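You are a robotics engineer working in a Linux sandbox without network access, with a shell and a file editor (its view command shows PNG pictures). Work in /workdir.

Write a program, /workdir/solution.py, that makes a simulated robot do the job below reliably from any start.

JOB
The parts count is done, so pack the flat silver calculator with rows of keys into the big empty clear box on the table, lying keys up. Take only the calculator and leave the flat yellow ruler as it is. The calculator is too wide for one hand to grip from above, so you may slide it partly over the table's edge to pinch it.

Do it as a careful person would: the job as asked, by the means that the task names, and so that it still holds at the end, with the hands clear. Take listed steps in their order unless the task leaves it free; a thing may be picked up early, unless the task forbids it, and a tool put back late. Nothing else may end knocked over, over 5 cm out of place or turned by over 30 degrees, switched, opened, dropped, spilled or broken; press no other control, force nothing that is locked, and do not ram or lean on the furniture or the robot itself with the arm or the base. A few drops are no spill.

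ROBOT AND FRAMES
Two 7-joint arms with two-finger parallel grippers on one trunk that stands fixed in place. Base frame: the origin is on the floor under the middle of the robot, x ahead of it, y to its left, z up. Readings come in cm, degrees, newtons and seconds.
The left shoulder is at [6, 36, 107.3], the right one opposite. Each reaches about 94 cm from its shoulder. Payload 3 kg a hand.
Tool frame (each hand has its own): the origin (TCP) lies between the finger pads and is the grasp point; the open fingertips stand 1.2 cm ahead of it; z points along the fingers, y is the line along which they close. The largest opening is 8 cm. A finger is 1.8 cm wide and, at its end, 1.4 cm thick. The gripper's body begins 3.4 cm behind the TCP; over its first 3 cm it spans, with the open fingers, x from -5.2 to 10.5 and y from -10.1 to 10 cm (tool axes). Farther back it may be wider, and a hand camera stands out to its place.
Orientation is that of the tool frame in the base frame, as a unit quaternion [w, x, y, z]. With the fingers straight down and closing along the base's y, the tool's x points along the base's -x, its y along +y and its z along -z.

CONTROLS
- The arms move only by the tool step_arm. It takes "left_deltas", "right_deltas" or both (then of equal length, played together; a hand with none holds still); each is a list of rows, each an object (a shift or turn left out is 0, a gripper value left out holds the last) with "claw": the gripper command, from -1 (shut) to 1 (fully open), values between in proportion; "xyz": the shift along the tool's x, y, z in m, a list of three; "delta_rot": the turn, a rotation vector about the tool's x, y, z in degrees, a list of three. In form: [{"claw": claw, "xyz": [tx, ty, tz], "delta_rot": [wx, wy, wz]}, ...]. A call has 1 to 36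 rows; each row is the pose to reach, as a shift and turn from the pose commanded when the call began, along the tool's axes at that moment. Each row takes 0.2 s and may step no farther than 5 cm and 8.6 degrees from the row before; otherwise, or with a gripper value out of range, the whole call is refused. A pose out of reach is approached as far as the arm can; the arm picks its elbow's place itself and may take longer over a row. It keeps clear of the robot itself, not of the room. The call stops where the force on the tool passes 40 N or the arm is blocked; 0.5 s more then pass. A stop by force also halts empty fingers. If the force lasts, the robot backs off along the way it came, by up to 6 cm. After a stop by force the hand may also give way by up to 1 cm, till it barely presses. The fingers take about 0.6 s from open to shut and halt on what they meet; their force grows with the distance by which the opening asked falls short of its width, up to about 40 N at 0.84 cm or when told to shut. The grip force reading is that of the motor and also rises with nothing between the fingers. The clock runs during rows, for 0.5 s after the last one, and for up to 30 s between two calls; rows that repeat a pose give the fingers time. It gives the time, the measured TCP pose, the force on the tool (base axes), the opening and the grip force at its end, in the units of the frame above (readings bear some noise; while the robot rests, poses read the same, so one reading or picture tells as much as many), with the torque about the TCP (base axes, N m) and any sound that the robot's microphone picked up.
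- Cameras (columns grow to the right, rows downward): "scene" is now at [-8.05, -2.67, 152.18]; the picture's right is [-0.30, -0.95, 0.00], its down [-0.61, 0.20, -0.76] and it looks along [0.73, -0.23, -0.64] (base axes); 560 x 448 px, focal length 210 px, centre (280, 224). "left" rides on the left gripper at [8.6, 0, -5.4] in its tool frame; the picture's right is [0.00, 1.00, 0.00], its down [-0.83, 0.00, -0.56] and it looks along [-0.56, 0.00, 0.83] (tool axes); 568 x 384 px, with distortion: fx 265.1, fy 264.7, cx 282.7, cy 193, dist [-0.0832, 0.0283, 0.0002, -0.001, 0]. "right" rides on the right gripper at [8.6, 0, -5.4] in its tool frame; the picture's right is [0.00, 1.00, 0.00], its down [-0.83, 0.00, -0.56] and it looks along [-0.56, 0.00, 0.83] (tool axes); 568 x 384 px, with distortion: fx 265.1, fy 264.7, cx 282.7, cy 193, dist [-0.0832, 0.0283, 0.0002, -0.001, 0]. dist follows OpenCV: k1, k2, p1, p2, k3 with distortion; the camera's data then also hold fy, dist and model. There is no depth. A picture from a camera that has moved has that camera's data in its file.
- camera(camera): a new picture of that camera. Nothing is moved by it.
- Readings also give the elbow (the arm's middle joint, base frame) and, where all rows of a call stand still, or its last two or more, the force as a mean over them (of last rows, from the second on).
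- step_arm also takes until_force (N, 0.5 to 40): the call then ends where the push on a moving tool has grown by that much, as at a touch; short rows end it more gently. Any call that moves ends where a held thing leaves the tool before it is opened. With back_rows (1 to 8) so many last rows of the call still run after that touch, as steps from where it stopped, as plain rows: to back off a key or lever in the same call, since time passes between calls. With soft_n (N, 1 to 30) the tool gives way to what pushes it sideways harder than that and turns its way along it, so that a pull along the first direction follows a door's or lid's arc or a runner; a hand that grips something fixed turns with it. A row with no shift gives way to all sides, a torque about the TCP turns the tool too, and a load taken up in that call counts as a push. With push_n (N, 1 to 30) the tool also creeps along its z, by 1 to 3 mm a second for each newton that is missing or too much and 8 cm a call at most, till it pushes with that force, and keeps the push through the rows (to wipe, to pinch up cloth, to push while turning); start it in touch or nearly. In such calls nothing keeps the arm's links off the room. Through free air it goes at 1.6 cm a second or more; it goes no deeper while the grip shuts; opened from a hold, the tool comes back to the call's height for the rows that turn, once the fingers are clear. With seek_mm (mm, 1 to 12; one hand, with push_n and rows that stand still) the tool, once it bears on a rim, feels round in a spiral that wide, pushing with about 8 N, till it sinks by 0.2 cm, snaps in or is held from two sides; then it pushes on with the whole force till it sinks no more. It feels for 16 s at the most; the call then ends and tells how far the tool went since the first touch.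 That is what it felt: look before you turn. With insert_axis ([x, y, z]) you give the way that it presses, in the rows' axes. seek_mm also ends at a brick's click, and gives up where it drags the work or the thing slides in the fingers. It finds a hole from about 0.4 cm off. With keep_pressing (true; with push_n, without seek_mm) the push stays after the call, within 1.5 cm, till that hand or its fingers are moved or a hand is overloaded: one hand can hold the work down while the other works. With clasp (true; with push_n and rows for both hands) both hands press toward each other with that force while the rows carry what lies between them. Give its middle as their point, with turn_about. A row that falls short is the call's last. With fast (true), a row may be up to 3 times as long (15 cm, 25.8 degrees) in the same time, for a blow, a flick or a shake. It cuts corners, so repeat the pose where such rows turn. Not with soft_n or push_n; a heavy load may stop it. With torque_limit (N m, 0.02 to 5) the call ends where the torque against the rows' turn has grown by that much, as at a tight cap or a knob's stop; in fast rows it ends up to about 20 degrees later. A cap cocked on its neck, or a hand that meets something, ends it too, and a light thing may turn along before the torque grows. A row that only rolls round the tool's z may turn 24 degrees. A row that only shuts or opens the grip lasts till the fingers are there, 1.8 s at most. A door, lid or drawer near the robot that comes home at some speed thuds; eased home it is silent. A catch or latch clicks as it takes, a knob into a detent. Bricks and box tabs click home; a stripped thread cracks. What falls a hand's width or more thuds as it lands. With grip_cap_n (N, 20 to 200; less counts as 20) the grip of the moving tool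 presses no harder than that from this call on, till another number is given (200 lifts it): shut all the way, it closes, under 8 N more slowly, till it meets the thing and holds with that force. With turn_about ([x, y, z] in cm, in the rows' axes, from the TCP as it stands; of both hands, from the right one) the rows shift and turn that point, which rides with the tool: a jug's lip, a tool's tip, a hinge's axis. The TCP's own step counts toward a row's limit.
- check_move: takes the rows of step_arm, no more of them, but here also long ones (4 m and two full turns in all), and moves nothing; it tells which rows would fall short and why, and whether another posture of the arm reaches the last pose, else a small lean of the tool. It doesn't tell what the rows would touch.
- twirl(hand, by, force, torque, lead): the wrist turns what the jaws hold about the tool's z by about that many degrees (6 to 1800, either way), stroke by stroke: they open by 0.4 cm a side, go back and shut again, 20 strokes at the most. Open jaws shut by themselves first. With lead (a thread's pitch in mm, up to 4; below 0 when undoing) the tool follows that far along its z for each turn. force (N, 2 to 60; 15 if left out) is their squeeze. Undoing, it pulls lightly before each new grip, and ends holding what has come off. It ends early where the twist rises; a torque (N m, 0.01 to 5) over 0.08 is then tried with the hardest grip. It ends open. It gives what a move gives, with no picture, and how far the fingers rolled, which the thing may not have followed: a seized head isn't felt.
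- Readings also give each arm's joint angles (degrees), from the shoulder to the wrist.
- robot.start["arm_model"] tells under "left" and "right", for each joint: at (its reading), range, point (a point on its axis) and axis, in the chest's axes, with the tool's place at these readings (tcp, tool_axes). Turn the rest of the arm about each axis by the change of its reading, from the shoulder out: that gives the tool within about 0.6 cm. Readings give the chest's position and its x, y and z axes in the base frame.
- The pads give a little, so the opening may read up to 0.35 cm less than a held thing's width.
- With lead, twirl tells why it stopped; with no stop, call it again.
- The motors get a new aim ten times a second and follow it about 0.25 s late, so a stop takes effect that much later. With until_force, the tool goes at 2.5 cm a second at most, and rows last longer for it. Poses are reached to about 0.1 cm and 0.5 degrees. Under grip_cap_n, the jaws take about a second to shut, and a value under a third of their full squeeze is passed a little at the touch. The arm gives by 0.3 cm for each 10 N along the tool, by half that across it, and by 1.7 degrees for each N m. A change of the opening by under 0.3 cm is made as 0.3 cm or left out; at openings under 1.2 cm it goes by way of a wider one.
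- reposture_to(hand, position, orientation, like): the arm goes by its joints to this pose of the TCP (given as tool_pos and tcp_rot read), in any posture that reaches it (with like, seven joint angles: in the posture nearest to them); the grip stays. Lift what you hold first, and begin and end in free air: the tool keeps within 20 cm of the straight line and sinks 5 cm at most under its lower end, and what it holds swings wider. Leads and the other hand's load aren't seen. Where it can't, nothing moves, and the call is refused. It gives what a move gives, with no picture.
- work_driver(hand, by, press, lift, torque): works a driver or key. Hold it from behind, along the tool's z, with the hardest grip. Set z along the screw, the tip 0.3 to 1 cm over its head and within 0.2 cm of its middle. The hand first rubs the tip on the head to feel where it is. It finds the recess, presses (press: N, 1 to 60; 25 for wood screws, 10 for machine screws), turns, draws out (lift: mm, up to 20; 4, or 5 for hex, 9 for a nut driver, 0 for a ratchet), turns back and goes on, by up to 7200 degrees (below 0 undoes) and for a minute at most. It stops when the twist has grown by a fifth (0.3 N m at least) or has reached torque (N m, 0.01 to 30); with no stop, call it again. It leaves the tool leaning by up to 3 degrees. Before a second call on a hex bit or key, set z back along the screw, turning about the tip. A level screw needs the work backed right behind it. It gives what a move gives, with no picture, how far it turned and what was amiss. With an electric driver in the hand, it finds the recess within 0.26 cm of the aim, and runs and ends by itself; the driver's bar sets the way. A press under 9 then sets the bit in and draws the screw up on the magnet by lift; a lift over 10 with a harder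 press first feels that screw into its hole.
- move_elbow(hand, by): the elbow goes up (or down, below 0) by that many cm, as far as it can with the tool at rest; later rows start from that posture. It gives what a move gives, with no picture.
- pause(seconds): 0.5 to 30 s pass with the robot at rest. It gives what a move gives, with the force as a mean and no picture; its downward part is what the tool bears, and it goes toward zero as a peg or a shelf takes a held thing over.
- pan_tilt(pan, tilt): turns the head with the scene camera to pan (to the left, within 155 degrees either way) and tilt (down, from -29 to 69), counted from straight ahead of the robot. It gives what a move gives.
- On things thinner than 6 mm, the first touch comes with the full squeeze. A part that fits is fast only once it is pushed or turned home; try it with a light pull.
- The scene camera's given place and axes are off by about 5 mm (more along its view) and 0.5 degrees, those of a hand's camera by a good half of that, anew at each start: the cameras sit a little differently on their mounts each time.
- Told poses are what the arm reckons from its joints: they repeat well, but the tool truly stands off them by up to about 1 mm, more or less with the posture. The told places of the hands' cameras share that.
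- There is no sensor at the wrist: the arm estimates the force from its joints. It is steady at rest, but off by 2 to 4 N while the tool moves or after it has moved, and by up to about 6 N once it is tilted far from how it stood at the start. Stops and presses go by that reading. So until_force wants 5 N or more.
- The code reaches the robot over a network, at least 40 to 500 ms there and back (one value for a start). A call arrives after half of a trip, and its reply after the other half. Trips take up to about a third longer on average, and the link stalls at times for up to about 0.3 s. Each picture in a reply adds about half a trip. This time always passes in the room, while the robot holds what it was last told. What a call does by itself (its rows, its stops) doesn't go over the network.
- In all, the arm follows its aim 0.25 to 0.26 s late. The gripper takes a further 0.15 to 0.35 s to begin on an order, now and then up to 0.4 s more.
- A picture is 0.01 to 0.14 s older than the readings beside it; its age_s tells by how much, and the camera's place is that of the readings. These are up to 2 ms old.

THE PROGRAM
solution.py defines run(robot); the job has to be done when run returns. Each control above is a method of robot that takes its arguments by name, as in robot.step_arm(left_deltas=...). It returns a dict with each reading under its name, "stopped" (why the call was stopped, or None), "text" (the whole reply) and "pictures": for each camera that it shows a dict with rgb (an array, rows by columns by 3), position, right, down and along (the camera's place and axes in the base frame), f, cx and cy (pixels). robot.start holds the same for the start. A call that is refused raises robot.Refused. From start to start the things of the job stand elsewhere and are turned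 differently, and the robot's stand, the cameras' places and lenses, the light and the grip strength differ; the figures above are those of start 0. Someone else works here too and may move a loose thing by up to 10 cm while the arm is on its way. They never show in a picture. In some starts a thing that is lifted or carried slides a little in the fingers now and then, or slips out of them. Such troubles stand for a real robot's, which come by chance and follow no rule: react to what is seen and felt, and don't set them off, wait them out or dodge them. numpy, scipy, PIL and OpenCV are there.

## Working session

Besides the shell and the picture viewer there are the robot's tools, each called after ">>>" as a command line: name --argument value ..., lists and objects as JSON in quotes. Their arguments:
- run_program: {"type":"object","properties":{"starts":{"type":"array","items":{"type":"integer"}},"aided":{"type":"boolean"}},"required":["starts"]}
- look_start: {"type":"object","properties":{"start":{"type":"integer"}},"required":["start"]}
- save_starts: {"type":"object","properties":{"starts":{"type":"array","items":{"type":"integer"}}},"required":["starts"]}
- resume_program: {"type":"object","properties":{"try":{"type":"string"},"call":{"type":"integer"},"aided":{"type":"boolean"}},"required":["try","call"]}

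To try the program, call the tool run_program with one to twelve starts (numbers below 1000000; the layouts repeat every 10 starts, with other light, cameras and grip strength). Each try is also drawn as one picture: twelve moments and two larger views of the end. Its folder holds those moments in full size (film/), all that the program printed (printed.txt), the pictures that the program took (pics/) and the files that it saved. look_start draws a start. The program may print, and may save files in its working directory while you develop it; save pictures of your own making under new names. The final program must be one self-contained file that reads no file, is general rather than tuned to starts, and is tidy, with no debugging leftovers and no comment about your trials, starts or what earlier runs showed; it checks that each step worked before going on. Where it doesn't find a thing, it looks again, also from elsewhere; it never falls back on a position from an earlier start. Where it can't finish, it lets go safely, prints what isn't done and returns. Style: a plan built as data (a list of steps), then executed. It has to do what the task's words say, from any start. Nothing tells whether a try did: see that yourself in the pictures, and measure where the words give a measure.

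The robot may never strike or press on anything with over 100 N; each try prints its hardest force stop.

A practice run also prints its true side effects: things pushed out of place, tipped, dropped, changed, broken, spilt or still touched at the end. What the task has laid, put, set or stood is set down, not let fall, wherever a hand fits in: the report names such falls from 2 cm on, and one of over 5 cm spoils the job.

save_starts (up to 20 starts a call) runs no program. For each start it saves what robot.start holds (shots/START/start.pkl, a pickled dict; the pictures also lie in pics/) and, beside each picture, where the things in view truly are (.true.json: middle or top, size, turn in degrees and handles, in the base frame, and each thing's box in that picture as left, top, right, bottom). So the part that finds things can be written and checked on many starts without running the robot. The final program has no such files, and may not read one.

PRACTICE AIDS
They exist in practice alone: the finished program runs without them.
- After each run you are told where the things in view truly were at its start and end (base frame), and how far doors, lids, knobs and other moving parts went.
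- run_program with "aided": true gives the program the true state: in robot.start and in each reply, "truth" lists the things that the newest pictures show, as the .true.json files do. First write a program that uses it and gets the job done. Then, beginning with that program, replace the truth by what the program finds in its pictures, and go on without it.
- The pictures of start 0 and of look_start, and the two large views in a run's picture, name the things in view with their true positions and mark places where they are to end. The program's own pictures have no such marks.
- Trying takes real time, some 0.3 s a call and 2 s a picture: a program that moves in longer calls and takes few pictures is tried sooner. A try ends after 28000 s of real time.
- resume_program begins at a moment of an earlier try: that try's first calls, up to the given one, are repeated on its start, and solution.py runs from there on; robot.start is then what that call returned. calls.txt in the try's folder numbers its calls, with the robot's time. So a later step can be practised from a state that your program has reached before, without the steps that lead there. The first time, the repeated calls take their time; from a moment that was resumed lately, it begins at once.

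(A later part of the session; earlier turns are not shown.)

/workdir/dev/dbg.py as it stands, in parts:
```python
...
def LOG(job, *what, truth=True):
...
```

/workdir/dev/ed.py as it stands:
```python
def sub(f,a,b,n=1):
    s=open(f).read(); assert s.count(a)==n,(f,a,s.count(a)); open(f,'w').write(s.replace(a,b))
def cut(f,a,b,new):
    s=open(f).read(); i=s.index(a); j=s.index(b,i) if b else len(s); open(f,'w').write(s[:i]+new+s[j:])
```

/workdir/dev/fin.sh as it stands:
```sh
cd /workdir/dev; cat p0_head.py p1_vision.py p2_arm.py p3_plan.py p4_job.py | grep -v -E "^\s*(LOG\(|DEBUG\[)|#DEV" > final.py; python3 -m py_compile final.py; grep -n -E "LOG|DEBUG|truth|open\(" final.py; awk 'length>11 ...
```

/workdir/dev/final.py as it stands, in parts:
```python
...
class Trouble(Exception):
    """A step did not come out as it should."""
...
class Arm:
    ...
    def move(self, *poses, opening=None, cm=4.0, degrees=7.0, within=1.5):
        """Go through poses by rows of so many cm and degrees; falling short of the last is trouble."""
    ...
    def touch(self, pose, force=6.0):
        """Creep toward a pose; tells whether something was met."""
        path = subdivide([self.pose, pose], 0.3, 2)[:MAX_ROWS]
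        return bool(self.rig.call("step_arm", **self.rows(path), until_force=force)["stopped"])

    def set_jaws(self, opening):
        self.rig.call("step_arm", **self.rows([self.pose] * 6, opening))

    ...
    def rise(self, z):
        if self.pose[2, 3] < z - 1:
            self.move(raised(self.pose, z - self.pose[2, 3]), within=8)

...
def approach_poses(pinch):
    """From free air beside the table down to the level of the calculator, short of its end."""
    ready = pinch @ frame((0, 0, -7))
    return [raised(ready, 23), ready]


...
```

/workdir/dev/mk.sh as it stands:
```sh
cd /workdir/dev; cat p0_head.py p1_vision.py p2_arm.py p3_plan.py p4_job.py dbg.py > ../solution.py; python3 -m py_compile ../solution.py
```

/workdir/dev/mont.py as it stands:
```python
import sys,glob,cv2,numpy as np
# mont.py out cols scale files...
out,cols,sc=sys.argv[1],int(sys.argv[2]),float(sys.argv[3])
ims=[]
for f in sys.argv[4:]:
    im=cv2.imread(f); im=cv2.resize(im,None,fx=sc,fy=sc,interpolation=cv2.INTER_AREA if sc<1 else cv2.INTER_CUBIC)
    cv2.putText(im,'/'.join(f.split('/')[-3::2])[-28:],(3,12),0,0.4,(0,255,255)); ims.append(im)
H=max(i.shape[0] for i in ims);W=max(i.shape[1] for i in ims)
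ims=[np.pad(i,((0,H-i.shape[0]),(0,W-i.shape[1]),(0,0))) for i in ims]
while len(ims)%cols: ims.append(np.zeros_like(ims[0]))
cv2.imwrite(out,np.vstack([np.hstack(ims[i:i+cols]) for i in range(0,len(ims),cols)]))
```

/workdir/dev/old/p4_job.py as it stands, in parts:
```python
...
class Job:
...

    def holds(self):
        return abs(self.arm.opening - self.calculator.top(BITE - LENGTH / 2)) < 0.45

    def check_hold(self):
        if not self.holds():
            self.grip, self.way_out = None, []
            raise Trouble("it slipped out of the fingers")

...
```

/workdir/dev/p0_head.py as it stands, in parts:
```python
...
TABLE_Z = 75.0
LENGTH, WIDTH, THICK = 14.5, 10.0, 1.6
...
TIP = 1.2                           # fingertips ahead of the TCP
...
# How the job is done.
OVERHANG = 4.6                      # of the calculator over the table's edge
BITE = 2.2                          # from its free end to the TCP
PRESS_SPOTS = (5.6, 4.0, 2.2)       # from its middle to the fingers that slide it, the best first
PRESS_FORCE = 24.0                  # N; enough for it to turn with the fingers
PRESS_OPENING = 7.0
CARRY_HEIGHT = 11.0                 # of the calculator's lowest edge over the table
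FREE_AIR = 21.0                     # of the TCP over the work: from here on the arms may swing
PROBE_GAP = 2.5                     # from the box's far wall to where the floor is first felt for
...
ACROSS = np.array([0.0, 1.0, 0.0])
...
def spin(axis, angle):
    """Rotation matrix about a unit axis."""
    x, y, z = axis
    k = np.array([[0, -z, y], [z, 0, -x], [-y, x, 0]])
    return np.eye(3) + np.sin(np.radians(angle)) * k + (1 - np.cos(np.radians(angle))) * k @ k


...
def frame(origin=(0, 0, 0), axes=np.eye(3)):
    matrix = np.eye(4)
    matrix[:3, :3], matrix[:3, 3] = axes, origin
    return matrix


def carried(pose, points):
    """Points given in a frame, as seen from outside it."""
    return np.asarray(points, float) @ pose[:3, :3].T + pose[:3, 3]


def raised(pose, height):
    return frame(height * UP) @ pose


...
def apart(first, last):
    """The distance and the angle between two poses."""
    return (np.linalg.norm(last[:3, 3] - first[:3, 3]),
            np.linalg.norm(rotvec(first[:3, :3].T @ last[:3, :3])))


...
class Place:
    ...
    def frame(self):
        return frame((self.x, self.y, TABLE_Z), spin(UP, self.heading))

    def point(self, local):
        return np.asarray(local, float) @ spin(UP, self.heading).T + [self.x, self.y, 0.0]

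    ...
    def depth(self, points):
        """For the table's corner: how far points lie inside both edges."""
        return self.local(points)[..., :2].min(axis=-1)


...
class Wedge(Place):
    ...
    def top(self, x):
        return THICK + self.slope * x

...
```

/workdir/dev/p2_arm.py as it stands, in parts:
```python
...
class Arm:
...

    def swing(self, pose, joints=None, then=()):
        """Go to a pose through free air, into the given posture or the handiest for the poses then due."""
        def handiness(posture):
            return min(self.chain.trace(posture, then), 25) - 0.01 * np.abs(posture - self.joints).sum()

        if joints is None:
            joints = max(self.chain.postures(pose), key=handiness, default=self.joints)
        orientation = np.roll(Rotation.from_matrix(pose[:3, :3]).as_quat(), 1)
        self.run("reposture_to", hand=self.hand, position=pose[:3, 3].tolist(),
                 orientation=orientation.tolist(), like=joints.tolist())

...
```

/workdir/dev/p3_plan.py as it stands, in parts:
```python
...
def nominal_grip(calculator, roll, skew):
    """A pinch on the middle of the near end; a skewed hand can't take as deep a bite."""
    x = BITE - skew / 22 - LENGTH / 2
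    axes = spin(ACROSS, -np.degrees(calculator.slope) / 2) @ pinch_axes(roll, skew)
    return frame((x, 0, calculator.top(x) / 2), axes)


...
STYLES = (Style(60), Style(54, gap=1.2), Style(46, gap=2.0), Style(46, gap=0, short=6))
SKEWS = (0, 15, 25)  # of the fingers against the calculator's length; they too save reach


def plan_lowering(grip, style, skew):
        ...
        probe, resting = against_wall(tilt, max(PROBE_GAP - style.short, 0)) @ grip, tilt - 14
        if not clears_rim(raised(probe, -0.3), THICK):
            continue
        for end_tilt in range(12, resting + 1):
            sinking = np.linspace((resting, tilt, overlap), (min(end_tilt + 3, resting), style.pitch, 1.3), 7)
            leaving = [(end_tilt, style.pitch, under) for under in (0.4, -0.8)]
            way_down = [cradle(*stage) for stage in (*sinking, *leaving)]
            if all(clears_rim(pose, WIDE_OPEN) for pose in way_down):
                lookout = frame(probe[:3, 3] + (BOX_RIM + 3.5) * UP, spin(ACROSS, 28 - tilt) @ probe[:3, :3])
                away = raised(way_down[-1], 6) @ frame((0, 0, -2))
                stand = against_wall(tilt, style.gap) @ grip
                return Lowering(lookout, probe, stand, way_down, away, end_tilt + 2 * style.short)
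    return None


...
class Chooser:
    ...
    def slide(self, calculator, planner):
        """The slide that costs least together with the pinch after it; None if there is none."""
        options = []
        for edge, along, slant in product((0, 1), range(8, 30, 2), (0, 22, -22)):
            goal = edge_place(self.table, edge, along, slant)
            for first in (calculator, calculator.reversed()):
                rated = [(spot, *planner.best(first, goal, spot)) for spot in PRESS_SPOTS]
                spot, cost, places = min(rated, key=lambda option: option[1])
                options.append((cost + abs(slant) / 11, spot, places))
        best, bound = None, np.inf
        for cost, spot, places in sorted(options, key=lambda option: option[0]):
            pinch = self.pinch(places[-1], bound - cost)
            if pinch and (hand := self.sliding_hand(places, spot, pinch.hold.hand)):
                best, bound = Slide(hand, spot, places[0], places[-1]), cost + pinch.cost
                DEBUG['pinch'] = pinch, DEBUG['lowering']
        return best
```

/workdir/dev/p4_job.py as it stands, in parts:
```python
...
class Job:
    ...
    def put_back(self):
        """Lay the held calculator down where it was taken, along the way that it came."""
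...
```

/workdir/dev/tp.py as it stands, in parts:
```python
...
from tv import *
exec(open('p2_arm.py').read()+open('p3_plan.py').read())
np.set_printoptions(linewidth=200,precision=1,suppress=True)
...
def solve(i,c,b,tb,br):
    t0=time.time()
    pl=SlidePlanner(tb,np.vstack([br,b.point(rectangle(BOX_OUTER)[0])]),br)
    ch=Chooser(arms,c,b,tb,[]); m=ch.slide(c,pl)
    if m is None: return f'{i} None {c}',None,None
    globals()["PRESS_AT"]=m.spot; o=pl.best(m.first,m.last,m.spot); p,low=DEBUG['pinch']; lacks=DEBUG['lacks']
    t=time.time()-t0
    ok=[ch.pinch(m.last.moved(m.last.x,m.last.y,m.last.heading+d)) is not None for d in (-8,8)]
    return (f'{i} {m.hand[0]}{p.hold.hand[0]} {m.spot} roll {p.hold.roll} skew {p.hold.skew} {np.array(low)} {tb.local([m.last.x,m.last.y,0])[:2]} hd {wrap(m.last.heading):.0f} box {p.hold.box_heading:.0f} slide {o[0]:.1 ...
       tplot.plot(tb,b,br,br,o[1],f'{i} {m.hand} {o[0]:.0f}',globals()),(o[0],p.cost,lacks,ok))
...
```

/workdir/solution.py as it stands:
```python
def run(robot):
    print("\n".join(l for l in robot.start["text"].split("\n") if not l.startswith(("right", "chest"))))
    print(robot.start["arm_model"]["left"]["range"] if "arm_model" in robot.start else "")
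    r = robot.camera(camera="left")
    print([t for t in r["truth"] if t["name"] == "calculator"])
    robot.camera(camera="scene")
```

```bash
cd /workdir/dev; cp final_v1.py ../solution.py; python3 - <<'E'
from ed import *
sub('p0_head.py',"OVERHANG = 4.6  ","OVERHANG = 5.1  ")
sub('p0_head.py',"BITE = 2.2  ","BITE = 2.9  ")
sub('p3_plan.py',"x = BITE - skew / 22 - LENGTH / 2","x = BITE - skew / 31 - LENGTH / 2")
sub('p3_plan.py',"""                options.append((cost + abs(slant) / 11, spot, places))""",
"""                options.append((cost + abs(slant) / 11 + THIN_END_COST * (first.slope > 0), spot, places))""")
sub('p3_plan.py',"""SKEWS = (0, 15, 25)  # of the fingers against the calculator's length; they too save reach
""","""SKEWS = (0, 15, 25)  # of the fingers against the calculator's length; they too save reach
THIN_END_COST = 5.0  # the thick end is the heavier one, and wedges itself in the jaws
""")
E
sed -i 's/{np.array(low)}/{"thin" if m.last.slope>0 else "THICK"} {np.array(low)}/' tp.py; time python3 tp.py; sed -n 20,100p p4_job.py
```

```text
0 rr 5.6 roll 1 skew 0 THICK [12.7 29.9] [23.2  2. ] hd 67 box 45 slide 12.5 turn 100 [ 1.   1.3  4.2  1.5 17.7] [True, True] 3.7s
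1 rr 4.0 roll 1 skew 0 THICK [12.7 22.4] [15.2  2. ] hd 67 box 88 slide 7.4 turn -18 [ 2.4  1.9  5.7  2.  10. ] [True, True] 7.1s
2 rr 5.6 roll 1 skew 0 THICK [12.3 19.7] [17.2  2. ] hd 67 box 76 slide 5.1 turn 106 [ 4.7  3.1  5.8  2.  20.6] [True, True] 7.5s
3 ll 5.6 roll -1 skew 0 thin [12.9 19. ] [2.  7.2] hd -67 box -93 slide 29.8 turn -25 [ 2.7  0.2  4.9  2.  11.4] [True, True] 5.0s
4 rl 5.6 roll -1 skew 15 THICK [19.6  9.9] [18.   2.2] hd 45 box 48 slide 3.4 turn -91 [ 2.   5.2  4.6  2.2 13.4] [True, True] 6.7s
5 rr 5.6 roll 1 skew 0 thin [12.2 18.2] [26.   2.2] hd 45 box 51 slide 5.3 turn 81 [ 1.6  2.3  6.2  2.2 16.7] [True, True] 3.8s
6 lr 5.6 roll 1 skew 0 THICK [12.1 24.4] [17.2  2. ] hd 67 box 65 slide 7.0 turn 175 [ 3.7 10.   6.3  2.  28.1] [True, True] 9.3s
7 ll 5.6 roll -1 skew 15 THICK [20.7 30.6] [2.  9.2] hd -67 box -32 slide 2.5 turn 32 [3.8 3.1 4.2 2.  8.7] [True, True] 5.9s
8 rr 5.6 roll 1 skew 0 thin [12.1 19.7] [ 2.  12.8] hd -23 box -26 slide 1.9 turn -3 [7.7 5.  7.2 2.  7.6] [True, True] 6.1s
9 rl 5.6 roll -1 skew 15 THICK [20.  21.9] [20.   2.2] hd 45 box 59 slide 5.7 turn -45 [ 7.1  3.7  4.6  2.2 22.7] [True, True] 10.6s
        self.barred = []   # holds that the robot found out of reach, with their places
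        self.grip = None   # while the calculator is held
        self.way_out = []  # poses that free the fingers
        self.packed = False

    def use(self, hand):
        """Work with one hand from here on, the other out of its way."""
        for other in self.rig.arms.values():
            if other.hand != hand:
                other.park()
        self.arm = self.rig.arms[hand]

    def in_box(self, pose):
        return self.box.frame() @ pose

    def lies_in_box(self, calculator):
        outline = calculator.point(rectangle((LENGTH / 2, WIDTH / 2), corner=0.5)[0])
        return (np.abs(self.box.local(outline)[:, :2]) < BOX_INNER + 1.0).all()

    def see_calculator(self, expected, within):
        """Where the working hand's camera shows the calculator, which has to be near the place expected."""
        found = fit_calculator(self.arm.look(), expected)
        LOG(self, 'see', found, expected, DEBUG['fit'])
        if found is None or not found.near(expected, within):
            raise Trouble("the calculator is not where it was expected")
        return found

    def slide_poses(self, first):
        _, places = self.planner.best(first, self.push.last, self.push.spot)
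        return [press_pose(place, self.push.spot) for place in places]

    def check_hold(self):
        if abs(self.arm.opening - self.calculator.top(BITE - LENGTH / 2)) > 0.45:
            self.grip = None
            raise Trouble(f"it is not between the jaws, which are {self.arm.opening:.1f} cm apart")

    def plan_way_in(self):
        arm = self.arm
        self.lowering = reachable_lowering(arm.chain, self.grip, self.hold.skew, self.box, [arm.joints])
        if self.lowering is None:
            raise Trouble("the box is out of reach")

    def feel_floor(self, pose):
        """Come down on the box's floor; the height of the touch tells how far the grip has slid."""
        met = self.arm.touch(raised(pose, -1.0))
        self.arm.look()  #DEV
        self.check_hold()
        steepness = -(pose @ np.linalg.inv(self.grip))[2, 0]
        slid = (self.arm.pose[2, 3] - pose[2, 3] + 0.1) / steepness
        LOG(self, 'floor', met, slid, np.linalg.inv(self.grip)[:3, 3])
        if not met or not -1.2 < slid < 3.0:
            raise Trouble("its far end did not come down on the box's floor")
        self.grip = frame((-slid, 0, 0)) @ self.grip

    def put_back(self):
        """Lay the held calculator down where it was taken, along the way that it came."""
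        arm, way = self.arm, lift_poses(self.calculator, self.grip)
        if np.linalg.norm((arm.pose - way[-1])[:2, 3]) > 5:
            arm.move(raised(arm.pose, (way[-1] - arm.pose)[2, 3]), way[-1], cm=2, degrees=5, within=3)
        above = [pose for pose in way[1:] if pose[2, 3] < arm.pose[2, 3]]
        arm.move(*reversed(above), way[0], cm=1.5, degrees=4)
        arm.touch(raised(way[0], -1.8))
        self.grip = None

    def withdraw(self):
        """Leave nothing in the hand, and take it up into free air."""
        if self.grip is not None:
            self.put_back()
        if self.arm.opening < PRESS_OPENING - 0.5:
            self.arm.set_jaws(PRESS_OPENING)
        if self.way_out and apart(self.arm.pose, self.way_out[0])[0] < 9:
            self.arm.move(*self.way_out, cm=1.5, within=4)
        self.way_out = []
        self.arm.rise(TABLE_Z + FREE_AIR + 3)

    # The steps.

    def survey(self):
        calculator = box = None
        for hand, eye, target in VIEWS:
            self.use(hand)
real	0m40.320s
user	1m1.450s
sys	0m7.112s
```

```bash
cd /workdir/dev; python3 - <<'E'
from ed import *
f='p4_job.py'
sub(f,'''    def check_hold(self):
        if abs(self.arm.opening - self.calculator.top(BITE - LENGTH / 2)) > 0.45:
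            self.grip = None
            raise Trouble(f"it is not between the jaws, which are {self.arm.opening:.1f} cm apart")
''','''    def holds(self):
        return self.grip is not None and self.arm.opening > THICK / 2

    def check_hold(self):
        if not self.holds():
            raise Trouble("it has slipped out of the jaws")
''')
sub(f,'''        arm.touch(raised(way[0], -1.8))
        self.grip = None
''','''        arm.touch(raised(way[0], -1.8))
        self.way_out = [arm.pose @ frame((0, 0, -7))]
''')
sub(f,'''        if self.grip is not None:
            self.put_back()
        if self.arm.opening < PRESS_OPENING - 0.5:
            self.arm.set_jaws(PRESS_OPENING)
        if self.way_out and apart(self.arm.pose, self.way_out[0])[0] < 9:
            self.arm.move(*self.way_out, cm=1.5, within=4)
        self.way_out = []
        self.arm.rise(TABLE_Z + FREE_AIR + 3)
''','''        arm = self.arm
        if self.holds():
            self.put_back()
        if self.way_out:
            if arm.opening < PINCH_OPENING - 0.5:
                arm.set_jaws(PINCH_OPENING)
            arm.move(*self.way_out, cm=1.5, within=4)
        self.grip, self.way_out = None, []
        arm.rise(TABLE_Z + FREE_AIR + 3)
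''')
sub('p0_head.py',"PRESS_OPENING = 7.0\n","PRESS_OPENING = 7.0\nPINCH_OPENING = 6.0\n")
E
sed -n '/def pinch/,/def inspect/p' p4_job.py
```

```text
    def pinch(self):
        arm, lying = self.arm, raised(self.calculator.frame(), 0.1)
        pinch = lying @ nominal_grip(self.calculator, self.hold.roll, self.hold.skew)
        _, ready = approach_poses(pinch)
        arm.move(raised(ready, 12), opening=6)
        self.see_calculator(self.calculator, 2.5)
        arm.move(ready)
        self.way_out = [ready]
        arm.move(pinch @ frame((0, 0, -4)), cm=1.5)
        if arm.touch(pinch, 8):
            arm.move(arm.pose @ frame((0, 0, -0.3)))
            LOG(self, 'bumped', apart(arm.pose, pinch))
        if apart(arm.pose, pinch)[0] > 1.3:
            raise Trouble("the fingers met something before they were round its end")
        arm.set_jaws(0)
        arm.look()  #DEV
        LOG(self, 'pinched')
        self.grip = np.linalg.inv(lying) @ arm.pose
        self.check_hold()

    def carry(self):
        arm = self.arm
        arm.move(*lift_poses(self.calculator, self.grip), cm=1.5, degrees=4)
        arm.look()  #DEV
        LOG(self, 'lifted')
        self.check_hold()
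        self.plan_way_in()
        arm.move(self.in_box(self.lowering.lookout), cm=2, degrees=5)
        self.check_hold()
        shot = arm.look()
        corners = list(product((-7.3, 7.3), (-5.1, 5.1), (-0.1, 2.0)))
        shot.hide(carried(arm.pose @ np.linalg.inv(self.grip), corners))
        box = fit_box(shot, self.box)
        LOG(self, 'hover', self.lowering.roughness, box, DEBUG['boxfit'])
        if box is None:
            raise Trouble("the box is not where it was")
        self.box = box

    def stand(self):
        arm, probe = self.arm, self.in_box(self.lowering.probe)
        arm.move(raised(probe, BOX_RIM + 3.5), raised(probe, BOX_RIM + 1.5), cm=2, degrees=5)
        self.feel_floor(probe)
        self.plan_way_in()
        stand = self.in_box(self.lowering.stand)
        arm.move(raised(arm.pose, 0.9), raised(stand, 0.6), cm=0.6, degrees=2)
        self.feel_floor(stand)

    def lower(self):
        arm, way = self.arm, [self.in_box(pose) for pose in self.lowering.way_down]
        self.grip, self.way_out = None, [way[-1], self.in_box(self.lowering.away)]
        path = [between(arm.pose, way[0], share ** 2) for share in np.linspace(0, 1, 12)]
        arm.run("step_arm", **arm.rows(path, np.linspace(arm.opening + 0.5, WIDE_OPEN, len(path))))
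        arm.look()  #DEV
        LOG(self, 'opened')
        arm.move(*way[1:-2], cm=0.3, degrees=2)
        arm.look()  #DEV
        LOG(self, 'low')
        arm.move(*way[-2:], cm=0.25)
        self.withdraw()

    def inspect(self):
```

```bash
cd /workdir/dev; python3 - <<'E'
from ed import *
f='p4_job.py'
sub(f,'''        _, ready = approach_poses(pinch)
        arm.move(raised(ready, 12), opening=6)
''','''        tips = carried(pinch, [(x, 0, TIP + 0.5) for x in (-0.9, 0.9)])
        pinch = pinch @ frame((0, 0, -max(self.table.depth(tips).max(), 0)))
        LOG(self, 'tips', self.table.depth(tips), self.table.depth(self.calculator.point((-LENGTH / 2, 0, 0))), truth=False)
        _, ready = approach_poses(pinch)
        arm.move(raised(ready, 12), opening=PINCH_OPENING)
''')
sub(f,'''        if apart(arm.pose, pinch)[0] > 1.3:
''','''        if apart(arm.pose, pinch)[0] > 1.0:
''')
sub(f,'''        self.grip = np.linalg.inv(lying) @ arm.pose
        self.check_hold()
''','''        if abs(arm.opening - self.calculator.top(BITE - LENGTH / 2)) > 0.45:
            raise Trouble(f"it is not between the jaws, which are {arm.opening:.1f} cm apart")
        self.grip, self.way_out = np.linalg.inv(lying) @ arm.pose, []
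''')
sub(f,'''            if arm.opening < PINCH_OPENING - 0.5:
                arm.set_jaws(PINCH_OPENING)
            arm.move(*self.way_out, cm=1.5, within=4)
        self.grip, self.way_out = None, []
        arm.rise(TABLE_Z + FREE_AIR + 3)
''','''            arm.let_go()
            arm.move(*self.way_out, cm=1.5, within=4)
        self.grip, self.way_out = None, []
        arm.rise(TABLE_Z + FREE_AIR + 3)
        arm.let_go()
''')
sub('p2_arm.py','''    def swing(self''','''    def let_go(self):
        if self.opening < PINCH_OPENING - 0.5:
            self.set_jaws(PINCH_OPENING)

    def swing(self''')
E
sh mk.sh; cat summ.py lg.sh
```

```text
import pickle, json, glob, numpy as np, cv2
for i in range(20):
    s=pickle.load(open(f'shots/{i}/start.pkl','rb'))
    th={}
    for c in ['scene','left','right']:
        for t in json.load(open(f'shots/{i}/pics/000_{c}.true.json'))['things']:
            th.setdefault(t['name'],t)
    print('==',i,s['left_tool_pos'],s['right_tool_pos'],s['head pan, tilt'],s['chest position'], s['pictures']['scene']['f'],s['pictures']['left']['f'],s['pictures']['left']['rgb'].shape)
    for n,t in th.items():
        print('   ',n,t.get('centre',t.get('top')),t.get('size'),t.get('yaw'),t.get('foot_top_z'))
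for g in range(0,10,2):
    rows=[]
    for i in range(g,g+2):
        s=pickle.load(open(f'shots/{i}/start.pkl','rb'))
        ims=[]
        for c in ['scene','left','right']:
            im=s['pictures'][c]['rgb']
            im=np.pad(im,((0,448-im.shape[0]),(0,0),(0,0)))
            ims.append(im)
        rows.append(np.hstack(ims))
    cv2.imwrite(f'dev/m{g}.png',np.vstack(rows)[:,:,::-1])
# compact log view
for d in "$@"; do echo "== $d"; grep -v "^      \(left\|right\) p=" /workdir/runs/$d/log.txt | sed 's/posture=.*cost/cost/; s/array//g' | tr '\n' '~' | sed 's/~      TRUE/ | T/g' | tr '~' '\n' | tr -s ' ' | cut -c1-${W:-230}; done
```

>>> run_program --starts '[114,120,121,123,126,127,129,122]' --aided true

```text
start 114: the program ran to its end; ended at 448 s after 219 calls; force stops 0; side effects: none; picture: runs/035_start114/film.png
truly, at the start (base frame, cm): calculator middle [64.8, 5.7, 76.0], turned -134.0 degrees; clear box top [86.3, 4.2, 75.4], turned -132.0 degrees; ruler middle [130.0, 40.7, 75.1], turned 128.0 degrees; hand brush middle [78.1, 34.3, 78.9], turned 45.0 degrees; finished cord lock middle [89.7, -23.2, 76.0], turned 114.0 degrees; finished cord lock middle [91.0, -20.1, 76.0], turned 143.0 degrees; finished cord lock middle [91.5, -25.9, 76.0], turned 171.0 degrees; finished cord lock middle [93.1, -22.0, 76.0], turned 120.0 degrees; cord lock button middle [92.8, -17.9, 76.0], slid to -0.0 (shut 0.0, open 0.4); finished cord lock middle [93.5, -17.5, 76.0], turned -63.0 degrees; finished cord lock middle [95.5, -19.3, 76.0], turned 131.0 degrees; red plate middle [95.5, -22.4, 76.1], turned -45.0 degrees; finished cord lock middle [96.4, -22.6, 76.0], turned -34.0 degrees
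truly, at the end (base frame, cm): calculator middle [89.5, 7.6, 76.4], turned 138.0 degrees; clear box top [86.4, 4.3, 75.4], turned -132.0 degrees; ruler middle [130.0, 40.7, 75.1], turned 128.0 degrees; big clear box middle [86.4, 4.3, 77.7], turned -132.0 degrees; kitchen scale tare button middle [99.2, 16.5, 76.9], slid to -0.0 (shut 0.0, open 0.2); hand brush middle [78.1, 34.3, 78.9], turned 45.0 degrees; cord lock button middle [92.8, -17.9, 76.0], slid to -0.0 (shut 0.0, open 0.4); finished cord lock middle [93.5, -17.5, 76.0], turned -63.0 degrees; cord lock button middle [91.5, -19.5, 76.0], slid to -0.0 (shut 0.0, open 0.4); finished cord lock middle [91.0, -20.1, 76.0], turned 143.0 degrees; finished cord lock middle [89.7, -23.2, 76.0], turned 114.0 degrees; cord lock button middle [90.4, -22.9, 76.0], slid to -0.0 (shut 0.0, open 0.4); finished cord lock middle [97.5, -16.8, 76.0], turned 57.0 degrees; finished cord lock middle [95.5, -19.3, 76.0], turned 131.0 degrees; cord lock button middle [96.1, -18.8, 76.0], slid to -0.0 (shut 0.0, open 0.4); finished cord lock middle [93.1, -22.0, 76.0], turned 120.0 degrees
truly, parts that move: cord lock button slides from 0 (shut) to 4 (open) mm: -0 at the start, -0 to -0 on the way, -0 at the end; kitchen scale tare button slides from 0 (shut) to 2 (open) mm: -0 at the start, -0 to -0 on the way, -0 at the end
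Could not carry the calculator over the box: the box is not where it was.
Could not carry the calculator over the box: the box is not where it was.
Could not carry the calculator over the box: the box is not where it was.
Could not carry the calculator over the box: the box is not where it was.
Could not carry the calculator over the box: the box is not where it was.
The calculator lies keys up in the box.

start 120: the program ran to its end; ended at 108 s after 54 calls; force stops 0; side effects: none; picture: runs/035_start120/film.png
truly, at the start (base frame, cm): calculator middle [69.9, -4.1, 76.0], turned 57.0 degrees; clear box top [85.8, -11.7, 75.4], turned 45.0 degrees; ruler middle [115.5, 27.1, 75.1], turned -52.0 degrees; hand brush middle [76.0, 18.0, 78.9], turned 45.0 degrees
truly, at the end (base frame, cm): calculator middle [89.0, -8.0, 76.4], turned -45.0 degrees; clear box top [86.2, -11.5, 75.4], turned 45.0 degrees; ruler middle [115.5, 27.1, 75.1], turned -52.0 degrees; big clear box middle [86.2, -11.5, 77.7], turned 45.0 degrees; kitchen scale tare button middle [97.1, 0.3, 76.9], slid to -0.0 (shut 0.0, open 0.2); hand brush middle [76.0, 18.0, 78.9], turned 45.0 degrees; cord lock button middle [95.0, -30.1, 76.0], slid to -0.0 (shut 0.0, open 0.4); finished cord lock middle [94.5, -30.8, 76.0], turned 143.0 degrees; cord lock button middle [96.4, -28.5, 76.0], slid to -0.0 (shut 0.0, open 0.4); finished cord lock middle [97.1, -28.1, 76.0], turned -63.0 degrees; finished cord lock middle [93.2, -33.8, 76.0], turned 114.0 degrees; cord lock button middle [93.9, -33.5, 76.0], slid to -0.0 (shut 0.0, open 0.4); finished cord lock middle [96.7, -32.7, 76.0], turned 120.0 degrees; finished cord lock middle [99.1, -29.9, 76.0], turned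 131.0 degrees; cord lock button middle [97.4, -32.3, 76.0], slid to -0.0 (shut 0.0, open 0.4); cord lock button middle [99.6, -29.4, 76.0], slid to -0.0 (shut 0.0, open 0.4)
truly, parts that move: kitchen scale tare button slides from 0 (shut) to 2 (open) mm: -0 at the start, -0 to -0 on the way, -0 at the end; cord lock button slides from 0 (shut) to 4 (open) mm: -0 at the start, -0 to -0 on the way, -0 at the end
Could not put two fingertips on the calculator: the calculator is not where it was expected.
The calculator lies keys up in the box.

start 121: the program ran to its end; ended at 81 s after 43 calls; force stops 0; side effects: none; picture: runs/035_start121/film.png
truly, at the start (base frame, cm): calculator middle [59.0, 4.7, 76.0], turned 175.0 degrees; clear box top [80.8, -8.1, 75.4], turned 88.0 degrees; ruler middle [112.3, 44.5, 75.1], turned 128.0 degrees; hand brush middle [74.8, 23.9, 78.9], turned 45.0 degrees; big clear box middle [80.8, -8.1, 77.7], turned 88.0 degrees; finished cord lock middle [86.1, -33.9, 76.0], turned 114.0 degrees; finished cord lock middle [87.4, -30.8, 76.0], turned 143.0 degrees; cord lock button middle [89.3, -28.5, 76.0], slid to -0.0 (shut 0.0, open 0.4); finished cord lock middle [90.0, -28.1, 76.0], turned -63.0 degrees; finished cord lock middle [89.6, -32.7, 76.0], turned 120.0 degrees; finished cord lock middle [87.9, -36.5, 76.0], turned 171.0 degrees; finished cord lock middle [92.0, -29.9, 76.0], turned 131.0 degrees; kitchen scale middle [98.1, 16.1, 75.9], turned -45.0 degrees; cord lock button middle [92.6, -29.4, 76.0], slid to -0.0 (shut 0.0, open 0.4); kitchen scale tare button middle [95.9, 6.1, 76.9], slid to -0.0 (shut 0.0, open 0.2); red plate middle [91.9, -33.1, 76.1], turned -45.0 degrees
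truly, at the end (base frame, cm): calculator middle [80.5, -4.6, 76.4], turned 179.0 degrees; clear box top [80.8, -8.0, 75.4], turned 88.0 degrees; ruler middle [112.3, 44.5, 75.1], turned 128.0 degrees; big clear box middle [80.8, -8.0, 77.7], turned 88.0 degrees; cord lock button middle [89.3, -28.5, 76.0], slid to -0.0 (shut 0.0, open 0.4); cord lock button middle [87.9, -30.2, 76.0], slid to -0.0 (shut 0.0, open 0.4); finished cord lock middle [87.4, -30.8, 76.0], turned 143.0 degrees; finished cord lock middle [90.0, -28.1, 76.0], turned -63.0 degrees; kitchen scale tare button middle [95.9, 6.1, 76.9], slid to -0.0 (shut 0.0, open 0.2); hand brush middle [74.8, 23.9, 78.9], turned 45.0 degrees; finished cord lock middle [86.1, -33.9, 76.0], turned 114.0 degrees; cord lock button middle [86.9, -33.5, 76.0], slid to -0.0 (shut 0.0, open 0.4); finished cord lock middle [92.0, -29.9, 76.0], turned 131.0 degrees; finished cord lock middle [94.0, -27.4, 76.0], turned 57.0 degrees; cord lock button middle [92.6, -29.4, 76.0], slid to -0.0 (shut 0.0, open 0.4); finished cord lock middle [89.6, -32.7, 76.0], turned 120.0 degrees
truly, parts that move: cord lock button slides from 0 (shut) to 4 (open) mm: -0 at the start, -0 to -0 on the way, -0 at the end; kitchen scale tare button slides from 0 (shut) to 2 (open) mm: -0 at the start, -0 to -0 on the way, -0 at the end
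The calculator lies keys up in the box.

start 123: the program ran to its end; ended at 93 s after 44 calls; force stops 0; side effects: none; picture: runs/035_start123/film.png
truly, at the start (base frame, cm): calculator middle [54.4, 11.3, 76.0], turned -132.0 degrees; clear box top [76.7, -4.2, 75.4], turned -93.0 degrees; ruler middle [107.2, 34.0, 75.1], turned -62.0 degrees; hand brush middle [71.3, 27.8, 78.9], turned 45.0 degrees; big clear box middle [76.7, -4.2, 77.7], turned -93.0 degrees; kitchen scale middle [94.6, 20.0, 75.9], turned -45.0 degrees; kitchen scale tare button middle [92.4, 10.0, 76.9], slid to -0.0 (shut 0.0, open 0.2)
truly, at the end (base frame, cm): calculator middle [76.2, -8.8, 76.4], turned 177.0 degrees; clear box top [76.7, -4.3, 75.4], turned -93.0 degrees; ruler middle [107.2, 34.0, 75.1], turned -62.0 degrees; big clear box middle [76.7, -4.3, 77.7], turned -93.0 degrees; hand brush middle [71.3, 27.8, 78.9], turned 45.0 degrees; kitchen scale tare button middle [92.4, 10.0, 76.9], slid to -0.0 (shut 0.0, open 0.2)
truly, parts that move: kitchen scale tare button slides from 0 (shut) to 2 (open) mm: -0 at the start, -0 to -0 on the way, -0 at the end; cord lock button slides from 0 (shut) to 4 (open) mm: -0 at the start, -0 to -0 on the way, -0 at the end
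The calculator lies keys up in the box.

start 126: the program ran to its end; ended at 133 s after 58 calls; force stops 0; side effects: none; picture: runs/035_start126/film.png
truly, at the start (base frame, cm): calculator middle [71.0, 10.5, 76.0], turned -18.0 degrees; clear box top [83.7, -5.6, 75.4], turned 65.0 degrees; ruler middle [122.8, 47.1, 75.1], turned 148.0 degrees; big clear box middle [83.7, -5.6, 77.7], turned 65.0 degrees; finished cord lock middle [93.2, -26.7, 76.0], turned 114.0 degrees; finished cord lock middle [94.5, -23.7, 76.0], turned 143.0 degrees; hand brush middle [89.2, 38.4, 78.9], turned 45.0 degrees; finished cord lock middle [95.0, -29.4, 76.0], turned 171.0 degrees; cord lock button middle [96.4, -21.4, 76.0], slid to -0.0 (shut 0.0, open 0.4); finished cord lock middle [96.7, -25.6, 76.0], turned 120.0 degrees
truly, at the end (base frame, cm): calculator middle [85.2, -2.3, 76.4], turned 153.0 degrees; clear box top [83.9, -5.2, 75.4], turned 66.0 degrees; ruler middle [122.8, 47.1, 75.1], turned 148.0 degrees; big clear box middle [83.9, -5.2, 77.7], turned 66.0 degrees; finished cord lock middle [94.5, -23.7, 76.0], turned 143.0 degrees; cord lock button middle [95.0, -23.0, 76.0], slid to -0.0 (shut 0.0, open 0.4); cord lock button middle [96.4, -21.4, 76.0], slid to -0.0 (shut 0.0, open 0.4); finished cord lock middle [97.1, -21.0, 76.0], turned -63.0 degrees; finished cord lock middle [93.2, -26.7, 76.0], turned 114.0 degrees; cord lock button middle [93.9, -26.4, 76.0], slid to -0.0 (shut 0.0, open 0.4); finished cord lock middle [96.7, -25.6, 76.0], turned 120.0 degrees
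truly, parts that move: cord lock button slides from 0 (shut) to 4 (open) mm: -0 at the start, -0 to -0 on the way, -0 at the end; kitchen scale tare button slides from 0 (shut) to 2 (open) mm: -0 at the start, -0 to -0 on the way, -0 at the end
Could not put two fingertips on the calculator: the fingers did not meet its top.
The calculator lies keys up in the box.

start 127: the program ran to its end; ended at 121 s after 56 calls; force stops 0; side effects: none; picture: runs/035_start127/film.png
truly, at the start (base frame, cm): calculator middle [57.8, 11.4, 76.0], turned -9.0 degrees; clear box top [78.5, -5.1, 75.4], turned 148.0 degrees; ruler middle [125.0, 25.5, 75.1], turned -61.0 degrees; hand brush middle [78.1, 27.3, 78.9], turned 45.0 degrees; big clear box middle [78.5, -5.1, 77.7], turned 148.0 degrees; finished cord lock middle [89.7, -30.3, 76.0], turned 114.0 degrees; finished cord lock middle [91.0, -27.2, 76.0], turned 143.0 degrees; cord lock button middle [92.8, -24.9, 76.0], slid to -0.0 (shut 0.0, open 0.4); finished cord lock middle [93.5, -24.6, 76.0], turned -63.0 degrees; cord lock button middle [91.6, -32.2, 76.0], slid to -0.0 (shut 0.0, open 0.4); finished cord lock middle [91.5, -33.0, 76.0], turned 171.0 degrees; finished cord lock middle [93.1, -29.1, 76.0], turned 120.0 degrees; finished cord lock middle [95.5, -26.3, 76.0], turned 131.0 degrees; red plate middle [95.5, -29.5, 76.1], turned -45.0 degrees
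truly, at the end (base frame, cm): calculator middle [82.5, -7.5, 76.4], turned 58.0 degrees; clear box top [78.7, -5.1, 75.4], turned 148.0 degrees; ruler middle [125.0, 25.5, 75.1], turned -61.0 degrees; big clear box middle [78.7, -5.1, 77.7], turned 148.0 degrees
truly, parts that move: cord lock button slides from 0 (shut) to 4 (open) mm: -0 at the start, -0 to -0 on the way, -0 at the end; kitchen scale tare button slides from 0 (shut) to 2 (open) mm: -0 at the start, -0 to -0 on the way, -0 at the end
Could not put two fingertips on the calculator: the fingers did not meet its top.
The calculator lies keys up in the box.

start 129: the program ran to its end; ended at 92 s after 44 calls; force stops 0; side effects: none; picture: runs/035_start129/film.png
truly, at the start (base frame, cm): calculator middle [56.8, 16.0, 76.0], turned -180.0 degrees; clear box top [82.7, 3.3, 75.4], turned 59.0 degrees; ruler middle [110.2, 47.9, 75.1], turned 128.0 degrees; hand brush middle [80.0, 36.2, 78.9], turned 45.0 degrees; big clear box middle [82.7, 3.3, 77.7], turned 59.0 degrees; finished cord lock middle [83.9, -27.2, 76.0], turned 143.0 degrees; finished cord lock middle [82.6, -30.3, 76.0], turned 114.0 degrees; cord lock button middle [85.8, -24.9, 76.0], slid to -0.0 (shut 0.0, open 0.4); finished cord lock middle [86.5, -24.6, 76.0], turned -63.0 degrees; finished cord lock middle [86.1, -29.1, 76.0], turned 120.0 degrees; finished cord lock middle [84.4, -33.0, 76.0], turned 171.0 degrees; finished cord lock middle [88.4, -26.4, 76.0], turned 131.0 degrees
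truly, at the end (base frame, cm): calculator middle [85.4, 7.4, 76.4], turned 149.0 degrees; clear box top [82.8, 3.6, 75.4], turned 59.0 degrees; ruler middle [110.2, 47.9, 75.1], turned 128.0 degrees; big clear box middle [82.8, 3.6, 77.7], turned 59.0 degrees; bottle cap middle [106.1, 0.0, 94.0], turned -45.0 degrees; green drinking bottle middle [106.1, 0.0, 84.9], turned -45.0 degrees; cord lock button middle [85.8, -24.9, 76.0], slid to -0.0 (shut 0.0, open 0.4); finished cord lock middle [86.5, -24.6, 76.0], turned -63.0 degrees; cord lock button middle [84.4, -26.6, 76.0], slid to -0.0 (shut 0.0, open 0.4)
truly, parts that move: cord lock button slides from 0 (shut) to 4 (open) mm: -0 at the start, -0 to -0 on the way, -0 at the end; kitchen scale tare button slides from 0 (shut) to 2 (open) mm: -0 at the start, -0 to -0 on the way, -0 at the end
The calculator lies keys up in the box.

start 122: the program ran to its end; ended at 105 s after 44 calls; force stops 0; side effects: none; picture: runs/035_start122/film.png
truly, at the start (base frame, cm): calculator middle [49.6, 9.2, 76.0], turned 51.0 degrees; clear box top [72.1, -3.7, 75.4], turned 76.0 degrees; ruler middle [118.3, 37.4, 75.1], turned 159.0 degrees; hand brush middle [63.5, 28.5, 78.9], turned 45.0 degrees; big clear box middle [72.1, -3.7, 77.7], turned 76.0 degrees
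truly, at the end (base frame, cm): calculator middle [72.4, 1.0, 76.4], turned 166.0 degrees; clear box top [72.2, -3.6, 75.4], turned 76.0 degrees; ruler middle [118.3, 37.4, 75.1], turned 159.0 degrees; big clear box middle [72.2, -3.6, 77.7], turned 76.0 degrees; hand brush middle [63.5, 28.5, 78.9], turned 45.0 degrees; kitchen scale tare button middle [84.6, 10.7, 76.9], slid to -0.0 (shut 0.0, open 0.2)
truly, parts that move: kitchen scale tare button slides from 0 (shut) to 2 (open) mm: -0 at the start, -0 to -0 on the way, -0 at the end
The calculator lies keys up in the box.
```

```bash
cd /workdir; grep -h -E "^\[.*(hover|tips|bumped|floor)" runs/035_start114/log.txt | cut -c1-120; for s in 120 121 122 123 126 127 129; do echo "== $s"; grep -h -E "^\[.*(hover|tips|bumped|floor|lined|end)" runs/035_start$s/log.txt | cut -c1-120; done; python3 dev/slips.py 035; ls runs/035_start114/pics/*.png | xargs -n1 basename | head -24 | tr '\n' ' '
```

```text
[43.2] tips [-0.62 -1.08] -4.90
[60.8] hover 12 None (6, 44, 56)
[114.8] tips [-0.76 -1.22] -5.05
[131.9] hover 12 None (6, 44, 55)
[186.2] tips [-0.93 -1.4 ] -5.22
[203.6] hover 12 None (5, 43, 54)
[258.7] tips [-0.92 -1.39] -5.21
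[276.2] hover 12 None (5, 43, 54)
[330.8] tips [-0.69 -1.17] -4.98
[348.0] hover 12 None (7, 44, 56)
[403.2] tips [-0.81 -1.29] -5.10
[420.8] hover 12 Place(86.33, 4.43, 47.68) (10, 47, 63)
[428.7] floor True -0.21 [-1.25 0.79 4.74]
[432.2] floor True 0.17 [-1.2 0.79 4.53]
== 120
[25.5] TROUBLE put two fingertips on the calculator the calculator is not where it was expected
[63.5] lined Hold(hand='right', roll=1, skew=0, box_44.95) (12.75, 27.31)
[63.5] tips [ 0.03 -0.66] -4.56
[80.9] hover 12 Place(85.73, -11.52, 45.54) (15, 50, 71)
[88.0] floor True 1.17 [-0.01 -0.83 4.39]
[91.2] floor True 0.04 [-0.01 -0.86 5.56]
[108.0] end Wedge(89.40, -7.67, 46.07) 0.70 0.85 Place(86.44, -11.31, 45.40)
== 121
[37.2] lined Hold(hand='right', roll=1, skew=0, box_88.29) (12.71, 21.10)
[37.2] tips [ 0.03 -0.63] -4.57
[54.4] hover 12 Place(80.66, -7.81, 87.55) (20, 53, 74)
[61.9] floor True 0.00 [-0.11 -0.8 4.44]
[65.2] floor True -0.11 [-0.11 -0.8 4.44]
[81.0] end Wedge(80.74, -4.30, 269.70) 0.58 0.8 Place(80.95, -7.72, 88.30)
== 122
[51.1] lined Hold(hand='right', roll=1, skew=0, box_76.36) (12.30, 20.01)
[51.1] tips [-0.17 -0.84] -4.76
[71.9] hover 12 Place(71.76, -3.95, 76.64) (19, 51, 72)
[80.3] floor True 0.24 [ 0.04 -0.85 4.41]
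[84.9] floor True -0.08 [ 0.04 -0.84 4.66]
[104.3] end Wedge(72.65, 1.45, 256.38) 0.52 0.82 Place(72.44, -3.41, 76.11)
== 123
[41.8] lined Hold(hand='left', roll=-1, skew=0, box_-92.88) (12.88, 18.54)
[41.8] tips [-0.07 -0.73] -4.68
[61.5] hover 12 Place(76.75, -3.95, 266.90) (19, 48, 71)
[69.3] floor True 1.07 [-0.07 0.8 4.34]
[73.0] floor True 0.02 [-0.08 0.82 5.42]
[92.4] end Wedge(76.40, -8.74, 266.82) 0.62 0.92 Place(76.90, -4.32, 86.61)
== 126
[31.9] TROUBLE put two fingertips on the calculator the fingers did not meet its top
[88.5] lined Hold(hand='right', roll=1, skew=0, box_65.37) (12.00, 21.24)
[88.5] tips [-0.19 -0.8 ] -4.81
[106.0] hover 12 Place(83.84, -5.18, 66.45) (21, 54, 75)
[113.7] floor True -0.43 [ 0.05 -0.78 4.34]
[117.4] floor True -0.05 [ 0.05 -0.79 3.9 ]
[133.3] end Wedge(85.63, -2.30, 243.11) 0.54 0.76 Place(84.36, -5.24, 65.93)
== 127
[29.7] TROUBLE put two fingertips on the calculator the fingers did not meet its top
[75.7] lined Hold(hand='left', roll=-1, skew=15, box_-32.20) (19.85, 2.55)
[75.7] tips [-0.79 -0.52] -4.55
[93.8] hover 12 Place(78.38, -4.80, 327.20) (13, 41, 54)
[101.5] floor True -0.31 [-1.29 0.78 4.68]
[104.9] floor True 0.10 [-1.21 0.79 4.37]
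[121.3] end Wedge(82.21, -7.85, 147.69) 0.65 0.83 Place(78.53, -5.45, 147.53)
== 129
[48.5] lined Hold(hand='left', roll=-1, skew=15, box_59.30) (19.96, 19.86)
[48.5] tips [-1.05 -1.51] -5.33
[66.3] hover 12 Place(82.77, 3.47, 58.95) (13, 43, 56)
[73.8] floor True 0.42 [-1.21 0.78 4.62]
[76.9] floor True 0.05 [-1.32 0.77 5.03]
[92.2] end Wedge(85.23, 7.56, 238.53) 0.76 0.89 Place(82.77, 3.80, 58.73)
035_start120 pi[0. 0.]o1.3 li[-0. -0.]o1.3 ho[-0.   0.3]o1.3 fl[0.  0.9]o1.3 fl[0. 1.]o1.3 yaw to box 1.0
035_start123 pi[0. 0.]o1.4 li[0. 0.]o1.4 ho[-0.  1.]o1.3 fl[0.1 1. ]o1.3 fl[0.1 1. ]o1.3 yaw to box 0.0
8
thick 6 [(114, 0.5), (121, 0.0), (122, 0.0), (126, 0.0), (127, 0.1), (129, 0.0)]
thin 2 [(120, 1.0), (123, 1.0)]
000_left.png 000_right.png 000_scene.png 004_right.png 007_right.png 011_right.png 015_right.png 020_right.png 026_left.png 033_left.png 035_left.png 038_left.png 050_right.png 053_right.png 058_left.png 062_left.png 067_left.png 072_left.png 078_left.png 081_left.png 083_left.png 095_right.png 097_right.png 102_left.png xargs: basename: terminated by signal 13
```

```bash
cd /workdir; r=runs/035_start114; a=$(ls runs/035_start129/pics/*left.png | tail -6 | head -1); b=$(ls runs/035_start121/pics/*right.png | tail -6 | head -1); python3 dev/mont.py /tmp/a.png 3 1.0 $r/pics/038_left.png $a $b; grep -A2 hover $r/log.txt | head -3
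```

```text
[60.8] hover 12 None (6, 44, 56)
      left p=[86.52  4.21 93.17] q=[  22   63   13   54  -83   57 -158] F=[1.3 1.4 0.3] open=1.84
      TRUE calc [89.3, 7.1, 90.9] hd=228.0 tilt=29 in tool=[-1.04 -0.08  4.49] box [86.3, 4.2] -132.0
```

View /tmp/a.png

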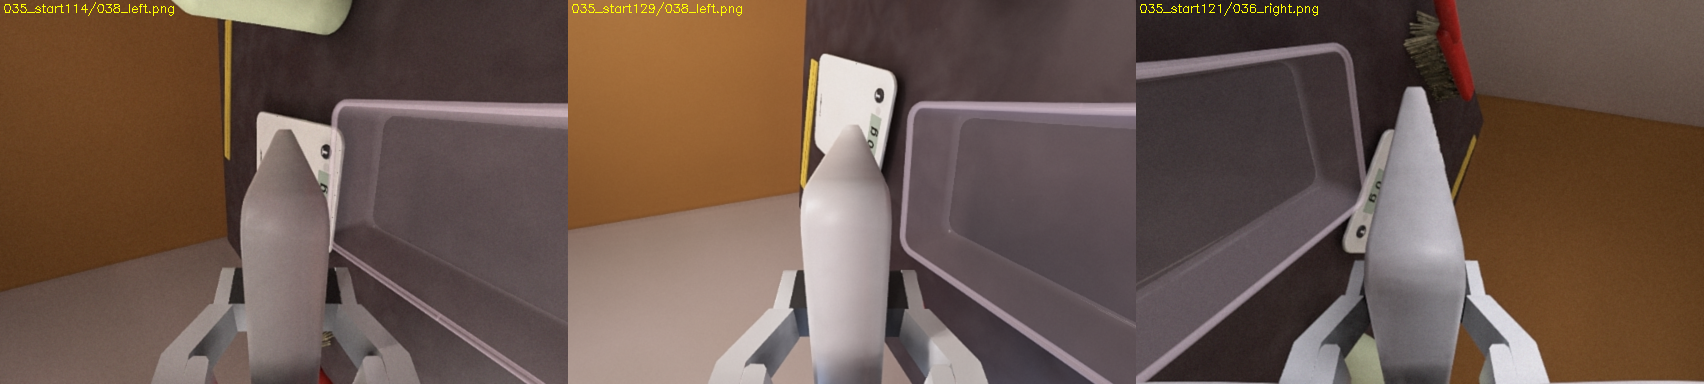

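```bash
cd /workdir/dev; python3 - <<'E'
from ed import *
sub('p3_plan.py',"spin(ACROSS, 28 - tilt)","spin(ACROSS, 18 - tilt)")
E
python3 tp.py; sh mk.sh
```

```text
0 rr 5.6 roll 1 skew 0 THICK [12.7 29.9] [23.2  2. ] hd 67 box 45 slide 12.5 turn 100 [ 1.   1.3  4.2  1.5 17.7] [True, True] 4.4s
1 rr 4.0 roll 1 skew 0 THICK [12.7 22.4] [15.2  2. ] hd 67 box 88 slide 7.4 turn -18 [ 2.4  1.9  5.7  2.  10. ] [True, True] 7.3s
2 rr 5.6 roll 1 skew 0 THICK [12.3 19.7] [17.2  2. ] hd 67 box 76 slide 5.1 turn 106 [ 4.7  3.1  5.8  2.  20.6] [True, True] 8.4s
3 ll 5.6 roll -1 skew 0 thin [12.9 19. ] [2.  7.2] hd -67 box -93 slide 29.8 turn -25 [ 2.7  0.2  4.9  2.  11.4] [True, True] 5.6s
4 rl 5.6 roll -1 skew 15 THICK [19.6  9.8] [18.   2.2] hd 45 box 48 slide 3.4 turn -91 [ 2.   5.2  4.6  2.2 13.4] [True, True] 6.5s
5 rr 5.6 roll 1 skew 0 thin [12.2 18.2] [26.   2.2] hd 45 box 51 slide 5.3 turn 81 [ 1.6  2.3  6.2  2.2 16.7] [True, True] 3.7s
6 lr 5.6 roll 1 skew 0 THICK [12.1 24.4] [17.2  2. ] hd 67 box 65 slide 7.0 turn 175 [ 3.7 10.   6.3  2.  28.1] [True, True] 9.8s
7 ll 5.6 roll -1 skew 15 THICK [20.7 30.2] [2.  9.2] hd -67 box -32 slide 2.5 turn 32 [3.8 3.1 4.2 2.  8.7] [False, True] 5.5s
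8 rr 5.6 roll 1 skew 0 thin [12.1 19.8] [ 2.  12.8] hd -23 box -26 slide 1.9 turn -3 [7.7 5.  7.2 2.  7.6] [True, True] 6.8s
9 rl 5.6 roll -1 skew 15 THICK [20.  21.9] [20.   2.2] hd 45 box 59 slide 5.7 turn -45 [ 7.1  3.7  4.6  2.2 22.7] [True, True] 12.1s
```

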